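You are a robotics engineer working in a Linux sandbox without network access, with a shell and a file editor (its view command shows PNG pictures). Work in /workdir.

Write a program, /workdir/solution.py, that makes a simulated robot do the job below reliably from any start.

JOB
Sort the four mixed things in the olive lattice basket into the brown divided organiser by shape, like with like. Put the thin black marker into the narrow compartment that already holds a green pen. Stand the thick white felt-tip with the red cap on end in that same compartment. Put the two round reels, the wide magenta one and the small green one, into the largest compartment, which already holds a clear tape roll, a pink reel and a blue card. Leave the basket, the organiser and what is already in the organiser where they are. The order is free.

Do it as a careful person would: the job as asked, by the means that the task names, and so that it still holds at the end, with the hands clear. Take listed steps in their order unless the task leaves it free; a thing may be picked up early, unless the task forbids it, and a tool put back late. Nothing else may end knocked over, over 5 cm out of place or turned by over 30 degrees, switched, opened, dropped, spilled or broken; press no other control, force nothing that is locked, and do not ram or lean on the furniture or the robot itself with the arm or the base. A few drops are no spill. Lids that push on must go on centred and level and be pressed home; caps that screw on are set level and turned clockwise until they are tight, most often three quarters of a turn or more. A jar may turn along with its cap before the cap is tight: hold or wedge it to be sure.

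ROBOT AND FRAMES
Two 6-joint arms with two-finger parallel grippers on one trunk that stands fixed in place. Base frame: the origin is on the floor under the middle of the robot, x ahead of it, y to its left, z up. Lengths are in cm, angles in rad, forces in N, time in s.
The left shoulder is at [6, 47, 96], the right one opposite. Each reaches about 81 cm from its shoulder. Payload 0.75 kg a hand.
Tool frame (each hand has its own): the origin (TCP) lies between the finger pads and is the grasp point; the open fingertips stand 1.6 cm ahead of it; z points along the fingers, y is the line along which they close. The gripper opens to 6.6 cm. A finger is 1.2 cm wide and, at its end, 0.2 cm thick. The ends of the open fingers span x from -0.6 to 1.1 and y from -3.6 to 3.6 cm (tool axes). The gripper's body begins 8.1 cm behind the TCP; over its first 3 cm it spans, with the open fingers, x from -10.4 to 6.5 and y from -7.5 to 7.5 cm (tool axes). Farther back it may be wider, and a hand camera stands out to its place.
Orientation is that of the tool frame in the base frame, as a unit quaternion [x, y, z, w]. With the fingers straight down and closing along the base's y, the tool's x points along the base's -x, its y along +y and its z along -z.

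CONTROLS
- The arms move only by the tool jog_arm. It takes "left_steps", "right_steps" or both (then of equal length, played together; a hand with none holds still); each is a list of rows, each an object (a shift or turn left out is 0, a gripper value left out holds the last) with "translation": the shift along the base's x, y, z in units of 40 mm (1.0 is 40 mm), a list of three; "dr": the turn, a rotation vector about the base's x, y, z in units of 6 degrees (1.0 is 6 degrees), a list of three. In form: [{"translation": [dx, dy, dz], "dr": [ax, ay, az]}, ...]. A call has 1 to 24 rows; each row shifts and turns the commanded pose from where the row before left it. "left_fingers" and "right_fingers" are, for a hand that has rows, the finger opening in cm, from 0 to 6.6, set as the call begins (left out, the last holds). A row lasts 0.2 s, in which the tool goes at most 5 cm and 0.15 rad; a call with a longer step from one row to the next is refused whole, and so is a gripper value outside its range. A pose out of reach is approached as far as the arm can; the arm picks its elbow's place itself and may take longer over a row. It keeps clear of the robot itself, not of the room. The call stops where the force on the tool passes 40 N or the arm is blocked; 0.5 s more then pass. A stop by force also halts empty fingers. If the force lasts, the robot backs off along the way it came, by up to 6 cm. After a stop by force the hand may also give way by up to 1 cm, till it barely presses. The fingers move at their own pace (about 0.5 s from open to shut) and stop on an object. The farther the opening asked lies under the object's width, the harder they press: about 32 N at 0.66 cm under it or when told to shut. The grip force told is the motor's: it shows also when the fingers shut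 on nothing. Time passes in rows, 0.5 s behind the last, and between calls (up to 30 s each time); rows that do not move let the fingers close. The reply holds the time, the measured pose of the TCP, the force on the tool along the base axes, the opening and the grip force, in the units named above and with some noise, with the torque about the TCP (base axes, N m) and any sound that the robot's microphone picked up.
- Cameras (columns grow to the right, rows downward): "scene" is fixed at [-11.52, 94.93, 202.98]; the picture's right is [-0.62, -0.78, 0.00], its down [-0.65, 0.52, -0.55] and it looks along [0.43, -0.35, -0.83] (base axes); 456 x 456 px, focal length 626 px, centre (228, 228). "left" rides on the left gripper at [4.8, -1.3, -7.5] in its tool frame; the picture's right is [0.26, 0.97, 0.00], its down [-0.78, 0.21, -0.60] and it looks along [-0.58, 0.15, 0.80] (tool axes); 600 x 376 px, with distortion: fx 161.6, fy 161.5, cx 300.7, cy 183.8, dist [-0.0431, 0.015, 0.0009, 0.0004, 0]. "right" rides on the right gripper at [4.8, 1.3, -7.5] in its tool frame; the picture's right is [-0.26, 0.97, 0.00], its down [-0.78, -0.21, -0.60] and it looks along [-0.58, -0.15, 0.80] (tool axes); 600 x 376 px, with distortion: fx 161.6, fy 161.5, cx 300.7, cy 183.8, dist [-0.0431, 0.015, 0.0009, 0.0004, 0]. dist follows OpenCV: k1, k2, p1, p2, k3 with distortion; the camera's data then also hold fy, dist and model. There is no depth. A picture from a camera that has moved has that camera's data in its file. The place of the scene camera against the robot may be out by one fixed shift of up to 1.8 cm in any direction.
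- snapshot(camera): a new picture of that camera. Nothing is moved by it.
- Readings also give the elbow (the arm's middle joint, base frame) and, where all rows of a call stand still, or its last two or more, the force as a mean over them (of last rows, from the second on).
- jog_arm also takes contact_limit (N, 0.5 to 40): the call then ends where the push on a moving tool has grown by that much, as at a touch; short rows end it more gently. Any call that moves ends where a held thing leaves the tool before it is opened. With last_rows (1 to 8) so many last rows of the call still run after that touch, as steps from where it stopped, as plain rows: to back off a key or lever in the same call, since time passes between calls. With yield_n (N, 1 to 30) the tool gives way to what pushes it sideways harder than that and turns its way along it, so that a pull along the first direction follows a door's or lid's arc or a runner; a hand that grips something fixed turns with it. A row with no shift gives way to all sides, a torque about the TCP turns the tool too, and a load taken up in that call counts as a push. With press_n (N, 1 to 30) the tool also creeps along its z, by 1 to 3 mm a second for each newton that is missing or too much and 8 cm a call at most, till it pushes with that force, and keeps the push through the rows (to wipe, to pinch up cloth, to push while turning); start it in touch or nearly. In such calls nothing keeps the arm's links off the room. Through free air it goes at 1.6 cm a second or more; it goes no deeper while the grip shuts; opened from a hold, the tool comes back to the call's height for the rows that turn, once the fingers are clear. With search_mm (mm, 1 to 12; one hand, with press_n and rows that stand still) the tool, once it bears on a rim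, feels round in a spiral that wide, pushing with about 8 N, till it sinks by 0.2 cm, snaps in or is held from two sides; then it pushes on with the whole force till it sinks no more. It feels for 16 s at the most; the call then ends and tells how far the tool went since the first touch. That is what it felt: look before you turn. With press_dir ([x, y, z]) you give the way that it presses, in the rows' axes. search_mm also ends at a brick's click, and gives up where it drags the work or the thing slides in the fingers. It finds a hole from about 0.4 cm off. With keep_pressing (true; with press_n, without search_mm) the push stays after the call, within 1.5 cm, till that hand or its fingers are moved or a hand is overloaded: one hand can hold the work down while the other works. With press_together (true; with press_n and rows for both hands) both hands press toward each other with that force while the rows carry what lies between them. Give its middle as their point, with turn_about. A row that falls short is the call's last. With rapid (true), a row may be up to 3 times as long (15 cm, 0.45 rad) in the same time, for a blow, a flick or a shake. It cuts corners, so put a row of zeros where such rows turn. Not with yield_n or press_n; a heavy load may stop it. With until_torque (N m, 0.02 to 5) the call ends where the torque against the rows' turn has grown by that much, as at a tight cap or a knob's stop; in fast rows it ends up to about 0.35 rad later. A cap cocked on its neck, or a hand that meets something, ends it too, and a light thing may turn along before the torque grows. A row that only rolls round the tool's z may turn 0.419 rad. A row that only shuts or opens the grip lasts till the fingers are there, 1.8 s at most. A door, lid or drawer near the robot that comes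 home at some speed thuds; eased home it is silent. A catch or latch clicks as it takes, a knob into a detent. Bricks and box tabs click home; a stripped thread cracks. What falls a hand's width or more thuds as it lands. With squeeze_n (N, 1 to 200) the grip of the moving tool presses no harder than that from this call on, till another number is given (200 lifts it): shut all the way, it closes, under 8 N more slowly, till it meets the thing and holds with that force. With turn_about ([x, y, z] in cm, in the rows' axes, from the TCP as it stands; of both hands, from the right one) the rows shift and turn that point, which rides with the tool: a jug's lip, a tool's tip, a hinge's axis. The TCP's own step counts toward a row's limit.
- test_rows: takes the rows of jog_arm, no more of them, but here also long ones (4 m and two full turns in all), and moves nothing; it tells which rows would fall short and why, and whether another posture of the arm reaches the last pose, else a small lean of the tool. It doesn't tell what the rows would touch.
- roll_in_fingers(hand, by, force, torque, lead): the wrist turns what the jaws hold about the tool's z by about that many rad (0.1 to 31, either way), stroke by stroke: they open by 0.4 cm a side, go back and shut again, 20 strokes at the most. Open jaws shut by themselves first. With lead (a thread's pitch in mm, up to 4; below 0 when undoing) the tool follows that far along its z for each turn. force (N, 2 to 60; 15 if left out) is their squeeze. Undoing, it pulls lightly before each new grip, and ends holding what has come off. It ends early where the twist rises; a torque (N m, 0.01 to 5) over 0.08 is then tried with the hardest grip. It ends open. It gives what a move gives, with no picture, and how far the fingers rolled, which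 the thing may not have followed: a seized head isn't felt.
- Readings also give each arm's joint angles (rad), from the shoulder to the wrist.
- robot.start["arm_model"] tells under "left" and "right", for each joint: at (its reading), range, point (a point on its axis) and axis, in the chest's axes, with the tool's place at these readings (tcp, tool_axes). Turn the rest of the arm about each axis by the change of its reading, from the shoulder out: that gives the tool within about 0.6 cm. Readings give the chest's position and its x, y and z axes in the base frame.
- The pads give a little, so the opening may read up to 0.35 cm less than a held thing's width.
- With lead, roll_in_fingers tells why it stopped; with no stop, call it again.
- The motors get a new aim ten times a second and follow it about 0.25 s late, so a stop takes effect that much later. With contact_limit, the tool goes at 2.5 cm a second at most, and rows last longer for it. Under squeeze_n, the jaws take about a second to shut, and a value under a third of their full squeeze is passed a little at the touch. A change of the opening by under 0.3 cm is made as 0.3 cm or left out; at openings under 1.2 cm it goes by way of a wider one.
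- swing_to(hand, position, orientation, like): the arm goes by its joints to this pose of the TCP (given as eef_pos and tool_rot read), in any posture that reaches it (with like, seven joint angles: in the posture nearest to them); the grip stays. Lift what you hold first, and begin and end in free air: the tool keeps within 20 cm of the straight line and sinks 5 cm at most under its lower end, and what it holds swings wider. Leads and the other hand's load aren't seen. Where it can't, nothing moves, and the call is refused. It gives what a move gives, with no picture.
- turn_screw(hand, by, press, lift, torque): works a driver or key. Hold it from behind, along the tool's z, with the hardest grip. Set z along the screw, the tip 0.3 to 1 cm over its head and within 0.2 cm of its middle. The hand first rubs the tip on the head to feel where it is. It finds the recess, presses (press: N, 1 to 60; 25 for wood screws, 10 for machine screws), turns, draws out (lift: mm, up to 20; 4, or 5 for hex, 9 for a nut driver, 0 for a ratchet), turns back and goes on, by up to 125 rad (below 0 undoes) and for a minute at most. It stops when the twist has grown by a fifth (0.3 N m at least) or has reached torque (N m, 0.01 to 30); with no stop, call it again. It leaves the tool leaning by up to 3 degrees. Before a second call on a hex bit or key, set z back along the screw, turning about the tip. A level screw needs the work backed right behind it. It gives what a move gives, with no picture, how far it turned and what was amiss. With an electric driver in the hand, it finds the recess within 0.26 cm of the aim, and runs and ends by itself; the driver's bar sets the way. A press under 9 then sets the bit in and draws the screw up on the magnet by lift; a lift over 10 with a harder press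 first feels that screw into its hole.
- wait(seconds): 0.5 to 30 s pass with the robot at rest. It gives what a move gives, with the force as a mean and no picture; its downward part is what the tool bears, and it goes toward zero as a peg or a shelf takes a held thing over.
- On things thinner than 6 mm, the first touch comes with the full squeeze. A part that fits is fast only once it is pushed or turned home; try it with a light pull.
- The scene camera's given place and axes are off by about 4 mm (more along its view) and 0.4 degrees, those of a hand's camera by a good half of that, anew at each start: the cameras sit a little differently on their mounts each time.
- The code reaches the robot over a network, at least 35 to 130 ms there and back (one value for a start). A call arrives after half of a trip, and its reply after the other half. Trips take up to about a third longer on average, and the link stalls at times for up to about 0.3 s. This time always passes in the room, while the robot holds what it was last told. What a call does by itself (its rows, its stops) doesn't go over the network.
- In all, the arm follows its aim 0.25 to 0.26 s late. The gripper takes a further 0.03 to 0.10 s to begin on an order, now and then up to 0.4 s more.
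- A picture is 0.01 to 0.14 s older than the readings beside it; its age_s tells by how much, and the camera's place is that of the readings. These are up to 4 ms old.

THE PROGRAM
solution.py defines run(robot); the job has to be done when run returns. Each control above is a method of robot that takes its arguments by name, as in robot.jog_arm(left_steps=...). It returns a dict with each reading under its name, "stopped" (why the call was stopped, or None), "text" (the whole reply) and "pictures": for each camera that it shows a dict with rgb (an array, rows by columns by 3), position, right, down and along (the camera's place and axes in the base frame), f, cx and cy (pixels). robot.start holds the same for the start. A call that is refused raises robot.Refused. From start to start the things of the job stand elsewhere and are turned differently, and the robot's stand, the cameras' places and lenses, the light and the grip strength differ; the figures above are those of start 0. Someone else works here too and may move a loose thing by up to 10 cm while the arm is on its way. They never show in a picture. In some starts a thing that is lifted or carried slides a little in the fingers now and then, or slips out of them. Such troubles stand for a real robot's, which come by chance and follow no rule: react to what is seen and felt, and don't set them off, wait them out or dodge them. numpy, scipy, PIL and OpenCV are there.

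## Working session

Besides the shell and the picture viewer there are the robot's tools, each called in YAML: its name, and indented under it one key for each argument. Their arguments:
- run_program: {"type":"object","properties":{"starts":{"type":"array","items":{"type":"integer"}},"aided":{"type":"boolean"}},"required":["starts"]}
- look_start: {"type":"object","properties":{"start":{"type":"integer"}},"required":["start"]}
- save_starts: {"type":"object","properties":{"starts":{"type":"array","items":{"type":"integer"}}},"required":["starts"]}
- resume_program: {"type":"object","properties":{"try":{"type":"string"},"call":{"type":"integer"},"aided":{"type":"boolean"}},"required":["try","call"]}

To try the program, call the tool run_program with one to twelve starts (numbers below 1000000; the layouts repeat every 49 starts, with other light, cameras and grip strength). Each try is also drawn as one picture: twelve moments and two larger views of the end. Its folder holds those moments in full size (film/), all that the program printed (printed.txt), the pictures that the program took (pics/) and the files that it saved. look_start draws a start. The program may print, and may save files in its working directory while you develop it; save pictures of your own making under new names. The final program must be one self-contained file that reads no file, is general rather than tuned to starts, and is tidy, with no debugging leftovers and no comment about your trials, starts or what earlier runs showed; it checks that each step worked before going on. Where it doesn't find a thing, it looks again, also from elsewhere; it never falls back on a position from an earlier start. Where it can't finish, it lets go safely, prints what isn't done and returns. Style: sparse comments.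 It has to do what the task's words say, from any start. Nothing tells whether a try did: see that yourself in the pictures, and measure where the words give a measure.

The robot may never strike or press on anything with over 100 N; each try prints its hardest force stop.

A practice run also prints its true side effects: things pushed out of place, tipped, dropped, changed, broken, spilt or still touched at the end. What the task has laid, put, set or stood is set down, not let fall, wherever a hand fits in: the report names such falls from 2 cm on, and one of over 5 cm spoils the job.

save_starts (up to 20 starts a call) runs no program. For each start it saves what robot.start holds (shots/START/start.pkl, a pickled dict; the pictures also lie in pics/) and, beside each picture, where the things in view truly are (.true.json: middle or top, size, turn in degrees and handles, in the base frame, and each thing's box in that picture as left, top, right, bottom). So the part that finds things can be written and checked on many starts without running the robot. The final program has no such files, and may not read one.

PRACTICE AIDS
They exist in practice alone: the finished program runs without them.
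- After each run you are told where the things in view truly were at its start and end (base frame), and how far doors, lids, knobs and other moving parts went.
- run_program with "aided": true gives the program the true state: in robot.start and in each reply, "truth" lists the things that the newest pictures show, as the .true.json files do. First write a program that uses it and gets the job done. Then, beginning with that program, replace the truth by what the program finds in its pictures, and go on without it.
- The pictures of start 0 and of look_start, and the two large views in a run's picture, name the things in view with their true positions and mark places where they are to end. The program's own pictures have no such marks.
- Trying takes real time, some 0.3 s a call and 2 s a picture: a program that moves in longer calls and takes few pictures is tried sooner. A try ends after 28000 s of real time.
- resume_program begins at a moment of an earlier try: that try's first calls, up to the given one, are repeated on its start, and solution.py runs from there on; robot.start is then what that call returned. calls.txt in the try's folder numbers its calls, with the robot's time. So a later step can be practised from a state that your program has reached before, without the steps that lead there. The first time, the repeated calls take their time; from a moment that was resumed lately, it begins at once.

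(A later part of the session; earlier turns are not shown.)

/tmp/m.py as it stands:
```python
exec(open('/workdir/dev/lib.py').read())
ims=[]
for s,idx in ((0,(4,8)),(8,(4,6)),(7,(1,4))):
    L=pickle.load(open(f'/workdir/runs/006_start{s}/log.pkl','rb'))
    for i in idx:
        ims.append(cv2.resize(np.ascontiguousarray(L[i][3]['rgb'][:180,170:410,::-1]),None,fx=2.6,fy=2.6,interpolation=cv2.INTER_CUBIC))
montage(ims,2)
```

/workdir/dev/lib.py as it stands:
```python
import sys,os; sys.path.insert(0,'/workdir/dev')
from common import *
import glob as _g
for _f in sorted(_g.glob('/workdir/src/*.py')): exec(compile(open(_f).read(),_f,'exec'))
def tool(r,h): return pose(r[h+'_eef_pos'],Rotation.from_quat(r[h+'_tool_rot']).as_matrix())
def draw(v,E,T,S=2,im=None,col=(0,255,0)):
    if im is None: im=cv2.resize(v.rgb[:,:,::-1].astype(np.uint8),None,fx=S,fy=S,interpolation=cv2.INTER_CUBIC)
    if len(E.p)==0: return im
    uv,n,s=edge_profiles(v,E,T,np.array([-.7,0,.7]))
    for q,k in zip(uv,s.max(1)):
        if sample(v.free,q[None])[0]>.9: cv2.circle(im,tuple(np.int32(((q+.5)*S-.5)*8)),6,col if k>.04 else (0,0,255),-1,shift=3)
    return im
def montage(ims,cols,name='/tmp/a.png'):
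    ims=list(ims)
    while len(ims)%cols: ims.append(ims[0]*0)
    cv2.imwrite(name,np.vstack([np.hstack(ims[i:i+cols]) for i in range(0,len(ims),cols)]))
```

```bash
cd /workdir && cut -c1-220 runs/024_start118/debug.txt | awk '$1>=100 && $1<=225'; echo; cut -c1-220 runs/024_start118/debug.txt | awk '$1>=700 && $1<=745'
```

```text
  100 c38 TRAVEL left [36.8   2.01 95.  ] z [ 0.11 -0.16 -0.98] q [-0.98  0.56  1.14  0.05  1.23 -0.01] left [ 0.07 -0.17 -0.08]
  102 c39    fingers 6.60 -> 6.60
  102 c40 VIEW 10 left [36.82  2.16 95.34]
  102 c40    track organiser True [0.95] [ 40.6  -16.39  76.  ]  off [ 0.36 -1.29  0.79 -3.11  0.08  0.  ] 0.2s
  102 c40    find_thing magenta reel True ['c0.81/0.13', 0.95] [38.91 -1.03 76.8 ] err [-0.39  0.07 -0.  ] tilt 0.0/0 off [ 0.36 -1.3   0.77 -3.12  0.14 -0.01] 0.1s
  102 c40    track magenta reel True [0.95] [38.91 -1.03 76.8 ] err [-0.39  0.07 -0.  ] tilt 0.0/0 off [ 0.36 -1.31  0.75 -3.13  0.19 -0.01] 0.1s
  102 c40 GRIP magenta reel 5.3 right [37.65  0.4  78.4 ] z [ 0.17  0.17 -0.97] 3.05 14.4s
  132 c44 TRAVEL right [37.65  0.4  85.4 ] z [ 0.17  0.17 -0.97] q [ 1.02  0.72  1.22 -0.13  0.96  0.25] left [0.33 0.22 0.62]
  134 c45    fingers 3.05 -> 3.01
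  136 c47    reach z 85.4 left [ 0.07 -0.15  0.  ] rot 0.8 n 2 lag [ 3 11 14 -6 -4  4] F 21 q3 1.19
  136 c48 VIEW 11 right [37.64  0.56 85.43]
  136 c48    track magenta reel True [0.85, 0.86] [38.89 -1.04 76.8 ] err [-0.41  0.06 -0.  ] tilt 0.0/0 off [-1.06 -0.37  0.12  3.82  1.42  0.56] 0.2s
  139 c50    reach z 81.4 left [0.19 0.54 0.46] rot 1.8 n 2 lag [ 1 15 -7 -1  0  0] F 4 q3 1.25
  139 c51 VIEW 12 right [37.56 -0.1  80.95]
  139 c51    track magenta reel True [0.69, 0.82] [39.17 -0.88 76.8 ] err [-0.13  0.22 -0.  ] tilt 0.0/0 off [-1.05 -0.39  0.14  3.82  1.41  0.58] 0.2s
  144 c55    reach z 79.8 left [-0.06 -0.01 -0.07] rot 0.4 n 4 lag [ 3 11  7  0  4  2] F 22 q3 1.25
  148 c58    reach z 78.4 left [-0.3  -0.21 -0.93] rot 1.0 n 2 lag [ 0  5  1  3  0 -5] F 11 q3 1.24
  148 c58 take TROUBLE the fingers did not get down round the magenta reel
  148 c58 PRINT Note: the fingers did not get down round the magenta reel.
  151 c59    reach z 85.3 left [0.24 0.46 1.61] rot 2.0 n 1 lag [ 0 49 11  1  3 -2] F 9 q3 1.20
  151 c59 STATE sort_one
  153 c60 TRAVEL right [36.85 -4.1  95.  ] z [ 0.12  0.16 -0.98] q [ 0.97  0.49  1.26 -0.07  1.16 -0.  ] left [-0.18 -0.18 -0.09]
  155 c61    fingers 6.60 -> 6.60
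  155 c62 VIEW 13 right [37.19 -4.04 95.12]
  155 c62    track organiser True [0.97] [ 40.57 -16.4   76.  ]  off [-1.1  -0.4   0.13  4.02  1.35  0.47] 0.2s
  155 c62    track magenta reel True [0.93] [39.13 -0.93 76.79] err [-0.27  0.17 -0.01] tilt 0.0/0 off [-1.14 -0.47  0.19  4.11  1.19  0.51] 0.1s
  155 c62 GRIP magenta reel 5.3 right [37.87  0.5  78.4 ] z [ 0.17  0.17 -0.97] 3.05 14.5s
  172 c63 TRAVEL right [37.87  0.5  85.4 ] z [ 0.17  0.17 -0.97] q [ 1.02  0.73  1.21 -0.13  0.96  0.24] left [0.17 0.37 1.07]
  174 c64    fingers 3.05 -> 3.01
  175 c65    reach z 85.4 left [ 0.05 -0.04 -0.09] rot 1.6 n 1 lag [-2  7 21 -1 -8  3] F 22 q3 1.16
  175 c66 VIEW 14 right [37.94  0.59 85.54]
  175 c66    track magenta reel True [0.86, 0.87] [39.13 -0.92 76.79] err [-0.27  0.18 -0.01] tilt 0.0/0 off [-1.19 -0.4   0.19  4.04  1.28  0.44] 0.2s
  178 c68    reach z 81.4 left [-0.08 -0.24  0.08] rot 0.3 n 2 lag [ 4 10 11  3  2  3] F 22 q3 1.22
  178 c69 VIEW 15 right [38.07  0.75 81.33]
  178 c69    track magenta reel True [0.86, 0.87] [39.14 -0.9  76.79] err [-0.26  0.2  -0.01] tilt 0.0/0 off [-1.23 -0.41  0.27  4.02  1.37  0.44] 0.2s
  184 c73    reach z 79.8 left [-0.12 -0.14 -0.05] rot 0.3 n 4 lag [ 2 10  7  0  5 -4] F 21 q3 1.22
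  186 c75    reach z 78.4 left [-0.16 -0.39 -0.8 ] rot 0.9 n 1 lag [ 0 21  6 -2  1  1] F 6 q3 1.24
  186 c75 take TROUBLE the fingers did not get down round the magenta reel
  186 c75 PRINT Note: the fingers did not get down round the magenta reel.
  189 c76    reach z 85.2 left [ 0.01  0.   -0.06] rot 0.2 n 1 lag [ 0 48 12 -4  1  2] F 9 q3 1.19
  189 c76 STATE sort_one
  191 c77 TRAVEL right [36.82 -4.12 95.  ] z [ 0.12  0.16 -0.98] q [ 0.96  0.48  1.26 -0.07  1.17 -0.01] left [-0.13  0.19 -0.11]
  192 c78    fingers 6.60 -> 6.60
  192 c79 VIEW 16 right [36.98 -4.42 95.09]
  192 c79    track organiser True [0.96] [ 40.61 -16.31  76.  ]  off [-1.26 -0.42  0.14  4.25  1.1   0.31] 0.1s
  192 c79    track magenta reel True [0.84, 0.89] [39.16 -0.86 76.79] err [-0.34  0.04 -0.01] tilt 0.0/0 off [-1.26 -0.42  0.13  4.25  1.12  0.3 ] 0.2s
  192 c79 GRIP magenta reel 5.1 right [37.91  0.57 78.4 ] z [ 0.17  0.17 -0.97] 3.05 15.0s
  210 c80 TRAVEL right [37.91  0.57 85.4 ] z [ 0.17  0.17 -0.97] q [ 1.02  0.74  1.18 -0.13  0.97  0.24] left [ 0.04 -0.1   0.65]
  212 c81    fingers 3.05 -> 3.01
  214 c83    reach z 85.4 left [ 0.03 -0.07 -0.03] rot 1.8 n 2 lag [ 2 19 10 -1 -1  0] F 20 q3 1.15
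  214 c84 VIEW 17 right [37.98  0.71 85.44]
  214 c84    track magenta reel True [0.84, 0.86] [39.18 -0.83 76.79] err [-0.32  0.07 -0.01] tilt 0.0/0 off [-1.32 -0.39  0.15  4.17  1.35  0.24] 0.2s
  218 c86    reach z 81.4 left [0.03 0.03 0.1 ] rot 0.8 n 2 lag [ 0  5  6 -1 -1  2] F 9 q3 1.25
  218 c87 VIEW 18 right [37.98  0.52 81.31]
  218 c87    track magenta reel True [0.73, 0.74] [39.18 -0.84 76.79] err [-0.32  0.06 -0.01] tilt 0.0/0 off [-1.31 -0.36  0.15  4.2   1.37  0.25] 0.2s
  220 c89    reach z 79.8 left [ 0.   -0.06  0.09] rot 0.2 n 2 lag [-1  7 15  1  0  0] F 16 q3 1.24
  222 c90    reach z 78.4 left [-0.07 -0.02  0.01] rot 0.2 n 1 lag [-1  8  1  0  2 -1] F 6 q3 1.24
  224 c91    fingers 0.00 -> 1.89

  702 c325    reach z 80.8 left [-0.02  0.61  0.7 ] rot 0.9 n 2 lag [-5  7  1  2 -6 -5] F 7 q3 1.46
  702 c326 VIEW 56 right [33.71 -0.3  80.09]
  702 c326    track black marker True [0.99] [37.62  0.28 76.53] err [ 0.42 -0.02  0.03] tilt 0.1/0 off [-1.62 -0.47  0.26  4.09  1.03 -0.11] 0.1s
  707 c330    reach z 79.2 left [ 0.05 -0.14 -0.01] rot 1.0 n 4 lag [ -4  13   0   6 -14  -3] F 2 q3 1.41
  711 c333    reach z 77.8 left [-0.03 -0.15 -0.25] rot 0.7 n 3 lag [  6   5 -10  -7  16  -8] F 14 q3 1.43
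  712 c334    fingers 0.00 -> 0.96
  715 c335    reach z 84.8 left [0.3  0.77 1.62] rot 2.2 n 1 lag [-2 46 13  1 -5  0] F 9 q3 1.44
  715 c336 VIEW 57 right [33.43 -0.42 83.19]
  715 c336    held True 0.99  was [-1.6   0.    3.85] [-0.69  0.    0.72] now [-1.6   0.    3.85] [-0.69  0.    0.72] w 0.96 err [0.49 0.06 0.12] tilt 0.8/2
  715 c336 TAKEN black marker
  715 c336 STATE stow
  715 c336 PLAN cost 2.9 tilt 35 z [-0.43 -0.38 -0.82] [[-10.2, 0.9, 9.9], [-10.2, 0.9, 7.6], [-10.2, 0.9, 5.8], [-10.8, 0.8, 0.9]]
  720 c337 TRAVEL right [35.63 -2.69 95.64] z [-0.11  0.56 -0.82] q [0.83 0.41 1.48 0.53 0.94 1.71] left [-0.35  0.16  0.22]
  720 c338 VIEW 58 right [35.9  -2.8  95.41]
  720 c338    held True 1.00 ['1.00/0.08', '1.00/0.13'] was [-1.6   0.    3.85] [-0.69  0.    0.72] now [-1.65 -0.06  3.81] [-0.7  -0.    0.72] w 0.96 err [-0.25  0.08 -0.45] tilt 78.0/80
  724 c339 TRAVEL right [46.02 -8.69 93.64] z [-0.11  0.56 -0.82] q [0.6  0.58 1.26 0.56 1.13 1.53] left [-0.   -0.01 -0.06]
  724 c340 VIEW 59 right [45.97 -8.62 93.67]
  724 c340    held True 0.53  was [-1.65 -0.06  3.81] [-0.7  -0.    0.72] now [-1.65 -0.06  3.81] [-0.7  -0.    0.72] w 0.96 err [-0.26  0.18 -0.38] tilt 79.0/81
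  724 c340    track organiser True [0.95] [ 40.74 -16.45  75.99]  off [-1.79 -0.48  0.38  3.96  0.86  0.43] 0.1s
  728 c344    reach z 93.6 left [ 0.49 -0.02  0.23] rot 1.2 n 4 lag [-2 12 -2  0  2 -4] F 9 q3 1.26
  728 c344 DESCEND False
  728 c345 VIEW 60 right [45.69 -8.55 93.4 ]
  728 c345    held True 0.54  was [-1.65 -0.06  3.81] [-0.7  -0.    0.72] now [-1.65 -0.06  3.81] [-0.7  -0.    0.72] w 0.96 err [-0.1  -0.05 -0.46] tilt 79.6/81
  728 c345    track organiser True [0.95] [ 40.75 -16.46  75.99]  off [-1.78 -0.45  0.36  4.08  0.87  0.4 ] 0.1s
  728 c345 PLAN cost 2.9 tilt 34 z [-0.33 -0.45 -0.83] [[-10.2, 0.9, 9.9], [-10.2, 0.9, 7.6], [-10.2, 0.9, 5.8], [-10.8, 0.8, 0.9]]
  732 c346 TRAVEL right [34.26 -8.52 95.66] z [-0.22  0.51 -0.83] q [0.74 0.32 1.62 0.57 1.08 1.46] left [0.07 0.07 0.11]
  732 c347 VIEW 61 right [34.16 -8.58 95.56]
  732 c347    held True 1.00 ['1.00/0.02', '1.00/0.10'] was [-1.65 -0.06  3.81] [-0.7  -0.    0.72] now [-1.64 -0.08  3.81] [-0.69 -0.    0.72] w 0.96 err [-0.18 -0.07 -0.51] tilt 79.0/80
  736 c348 TRAVEL right [46.26 -8.52 93.66] z [-0.22  0.51 -0.83] q [0.59 0.68 1.07 0.53 1.32 1.45] left [-0.1  -0.03 -0.16]
  736 c349 VIEW 62 right [46.3  -8.43 93.81]
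  736 c349    held True 0.42  was [-1.64 -0.08  3.81] [-0.69 -0.    0.72] now [-1.64 -0.08  3.81] [-0.69 -0.    0.72] w 0.96 err [-0.13 -0.06 -0.56] tilt 78.7/79
  736 c349    track organiser True [0.94] [ 40.75 -16.46  75.99]  off [-1.82 -0.46  0.35  4.2   0.84  0.33] 0.1s
  741 c353    reach z 93.7 left [-0.14  0.09  0.2 ] rot 0.4 n 4 lag [ -5  14  15  -2  -1 -11] F 8 q3 1.07
  743 c355    reach z 91.4 left [-0.04 -0.08  0.01] rot 0.2 n 2 lag [ 2 10 13 -3  0 -3] F 22 q3 1.12
  743 c356 VIEW 63 right [46.25 -8.42 91.38]
  743 c356    held True 0.44  was [-1.64 -0.08  3.81] [-0.69 -0.    0.72] now [-1.64 -0.08  3.81] [-0.69 -0.    0.72] w 0.96 err [-0.18 -0.02 -0.49] tilt 78.9/80
  743 c356    track organiser True [0.92] [ 40.75 -16.45  75.99]  off [-1.89 -0.41  0.33  4.29  0.87  0.16] 0.1s
  743 c356    reach z 91.4 left [ 0.   -0.12  0.04] rot 0.4 n 0 lag [ 2  7 19  0 -5 -4] F 22 q3 1.13
```

```bash
cd /workdir && grep -h -B4 "DESCEND False" runs/024_start121/debug.txt runs/024_start100/debug.txt | cut -c1-230; grep -h -B4 "seems to" runs/024_start1{21,00,06}/debug.txt | grep -v TROUBLE | cut -c1-200
```

```text
  109 c43    reach z 85.5 left [ 0.16 -0.15  0.56] rot 0.4 n 4 lag [ 3 13 14  2 -4 -4] F 12 q3 0.73
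  112 c45    reach z 86.4 left [ 0.02  0.11 -0.32] rot 0.2 n 2 lag [-2 45 20  0 -6  1] F 7 q3 0.70
  114 c47    reach z 87.3 left [-0.15  0.01 -0.6 ] rot 0.3 n 2 lag [-1 43 18 -1 -3  0] F 8 q3 0.67
  116 c48    reach z 89.6 left [-0.01 -0.08  0.25] rot 0.4 n 1 lag [-1 54 17  5 -1 -4] F 8 q3 0.65
  116 c48 DESCEND False
--
  143 c72    reach z 85.6 left [-0.15  0.02 -0.68] rot 1.0 n 4 lag [-2 17  1 -3  5  0] F 2 q3 0.71
  144 c73    reach z 86.5 left [-0.18 -0.15  0.11] rot 0.2 n 1 lag [ 3 17 15 -1 -9  2] F 9 q3 0.70
  145 c74    reach z 87.4 left [-0.04 -0.07 -0.27] rot 0.8 n 1 lag [ 4 15 10 -2 -2  0] F 28 q3 0.66
  147 c75    reach z 89.6 left [-0.1  -0.09  0.05] rot 0.3 n 1 lag [ 4 57 -1  3  4 -1] F 25 q3 0.64
  147 c75 DESCEND False
--
  315 c153    held True 1.00 ['1.00/0.02', '1.00/0.09'] was [-0.34  0.05  0.96] [ 0.47  0.01 -0.88] now [-0.33  0.04  0.95] [ 0.47  0.01 -0.88] w 2.97 err [ 0.01  0.46 -0.04] tilt 6.1/6
  315 c153    track organiser True [0.75, 0.76] [72.35 20.01 76.  ]  off [ 0.55  0.11 -0.69 -0.73  1.77  5.71] 0.4s
  320 c157    reach z 85.4 left [-0.24  0.02 -0.45] rot 0.4 n 4 lag [ 4 25 -8  0  9  6] F 29 q3 0.56
  323 c159    reach z 87.7 left [ 0.12 -0.04 -0.48] rot 0.5 n 2 lag [ 4 46  4 -1  4  0] F 11 q3 0.52
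  323 c159 DESCEND False
--
  456 c241    reach z 89.6 left [ 0.25 -0.12  0.61] rot 1.6 n 4 lag [-6 21 -5  5 -4 -4] F 8 q3 1.11
  457 c242    reach z 90.5 left [-0.14 -0.09  0.03] rot 0.3 n 1 lag [-5 12  3  4 -6  1] F 22 q3 1.06
  459 c243    reach z 91.4 left [ 0.14 -0.    0.12] rot 1.3 n 1 lag [-5 12  5  7 -4 -1] F 13 q3 1.03
  460 c244    reach z 93.6 left [-0.19 -0.21 -0.06] rot 0.4 n 1 lag [ 1 57 -9  7  2  0] F 27 q3 1.05
  460 c244 DESCEND False
--
  193 c70 TRAVEL right [48.79 -7.65 89.99] z [ 0.37  0.11 -0.92] q [ 0.78  0.62  1.24 -0.21  0.95 -1.22] left [-0.09  0.24 -0.16]
  193 c71 VIEW 16 right [49.03 -7.92 90.12]
  193 c71    held True 0.96 ['0.69/0.07', '0.94/0.35'] was [0.52 1.9  1.51] [-0.25  0.   -0.97] now [0.19 2.02 1.55] [-0.06  0.02 -1.  ] w 1.98 err [-0.16  0.57 -0.05] tilt 25.0/29
  193 c71    track organiser True [0.86, None] [47.49 -6.66 76.01]  off [ 1.65  0.04 -0.18 -2.78 -0.5   0.77] 0.2s
  193 c71 DESCEND False
--
  772 c363    reach z 89.3 left [-0.32 -0.17 -0.28] rot 1.6 n 4 lag [ 0 15  7  1 -9 -2] F 10 q3 1.49
  775 c365    reach z 90.2 left [-0.11 -0.03 -0.23] rot 0.4 n 2 lag [ 0 17  3  4  0 -4] F 16 q3 1.45
  777 c367    reach z 91.1 left [ 0.02  0.09 -0.06] rot 1.2 n 2 lag [-3 17  7 -1 -2 -1] F 17 q3 1.43
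  780 c369    reach z 93.4 left [-0.11 -0.03 -0.08] rot 0.3 n 2 lag [ 0 51  6  5 -6 -3] F 9 q3 1.41
  780 c369 DESCEND False
  231 c122    track white felt-tip True [0.95] [57.74 58.31 77.19] err [-0.26  0.31 -0.01] tilt 0.1/0 off [ 0.04  0.29 -0.59  0.54  1.41  4.85] 0.1s
  233 c123    reach z 81.5 left [ 0.15  0.03 -0.1 ] rot 0.4 n 1 lag [ 2  6 -3 -9  5  8] F 6 q3 1.22
  233 c124 VIEW 25 left [52.   54.61 81.59]
  233 c124    track green reel False [0.01, 0.21] [51.76 54.99 77.3 ] err [-0.44  3.19 -0.  ] tilt 0.0/0 off [ 0.04  0.29 -0.59  0.54  1.41  4.85] 0.2s
  233 c124 PRINT Note: the green reel seems to have been moved.
--
  129 c46    fingers 3.05 -> 3.01
  130 c47    reach z 85.3 left [-0.14  0.   -0.21] rot 0.5 n 1 lag [ 2 13  5 -2  3 -1] F 30 q3 0.73
  130 c48 VIEW 11 right [34.    3.34 85.46]
  130 c48    track magenta reel False [0.06, 0.13] [34.95  4.84 76.79] err [ 5.15 -3.56 -0.01] tilt 0.0/0 off [ 1.07  0.08 -0.06 -1.96 -1.17  0.13] 0.2s
  130 c48 PRINT Note: the magenta reel seems to have been moved.
--
  250 c115    track green reel True [0.99] [34.62  1.03 76.99] err [-0.58  0.03 -0.01] tilt 0.0/0 off [ 0.42 -1.09  1.04  1.7  -1.26  0.38] 0.1s
  252 c116    reach z 81.3 left [ 0.24 -0.07  0.16] rot 0.5 n 1 lag [  2  -6  24   0 -13   2] F 8 q3 0.99
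  252 c117 VIEW 21 right [34.42  0.7  81.12]
  252 c117    track green reel False [0.02, 0.02] [34.62  1.03 76.99] err [-5.28 -2.37 -0.01] tilt 0.0/0 off [ 0.42 -1.09  1.04  1.7  -1.26  0.38] 0.2s
  252 c117 PRINT Note: the green reel seems to have been moved.
```

```bash
cd /workdir && cat dev/m.py; python dev/m.py 024_start118 11 12 15 18
```

```text
import sys,cv2,numpy as np,glob
d=glob.glob('/workdir/runs/%s*'%sys.argv[1])[0]
ims=[cv2.imread('%s/v%03d.jpg'%(d,int(n))) for n in sys.argv[2:]]
ims=[cv2.resize(i,(752,752)) if i.shape[0]==i.shape[1] else i[:,224:976] for i in ims]
for i,n in zip(ims,sys.argv[2:]): cv2.putText(i,n,(5,25),0,.9,(255,255,255),2)
cols=2 if len(ims)<=4 else 3
while len(ims)%cols: ims.append(ims[0]*0)
im=np.vstack([np.hstack(ims[i:i+cols]) for i in range(0,len(ims),cols)])
if im.shape[1]>1600: im=cv2.resize(im,None,fx=1600/im.shape[1],fy=1600/im.shape[1],interpolation=cv2.INTER_AREA)
cv2.imwrite('/tmp/a.png',im)
```

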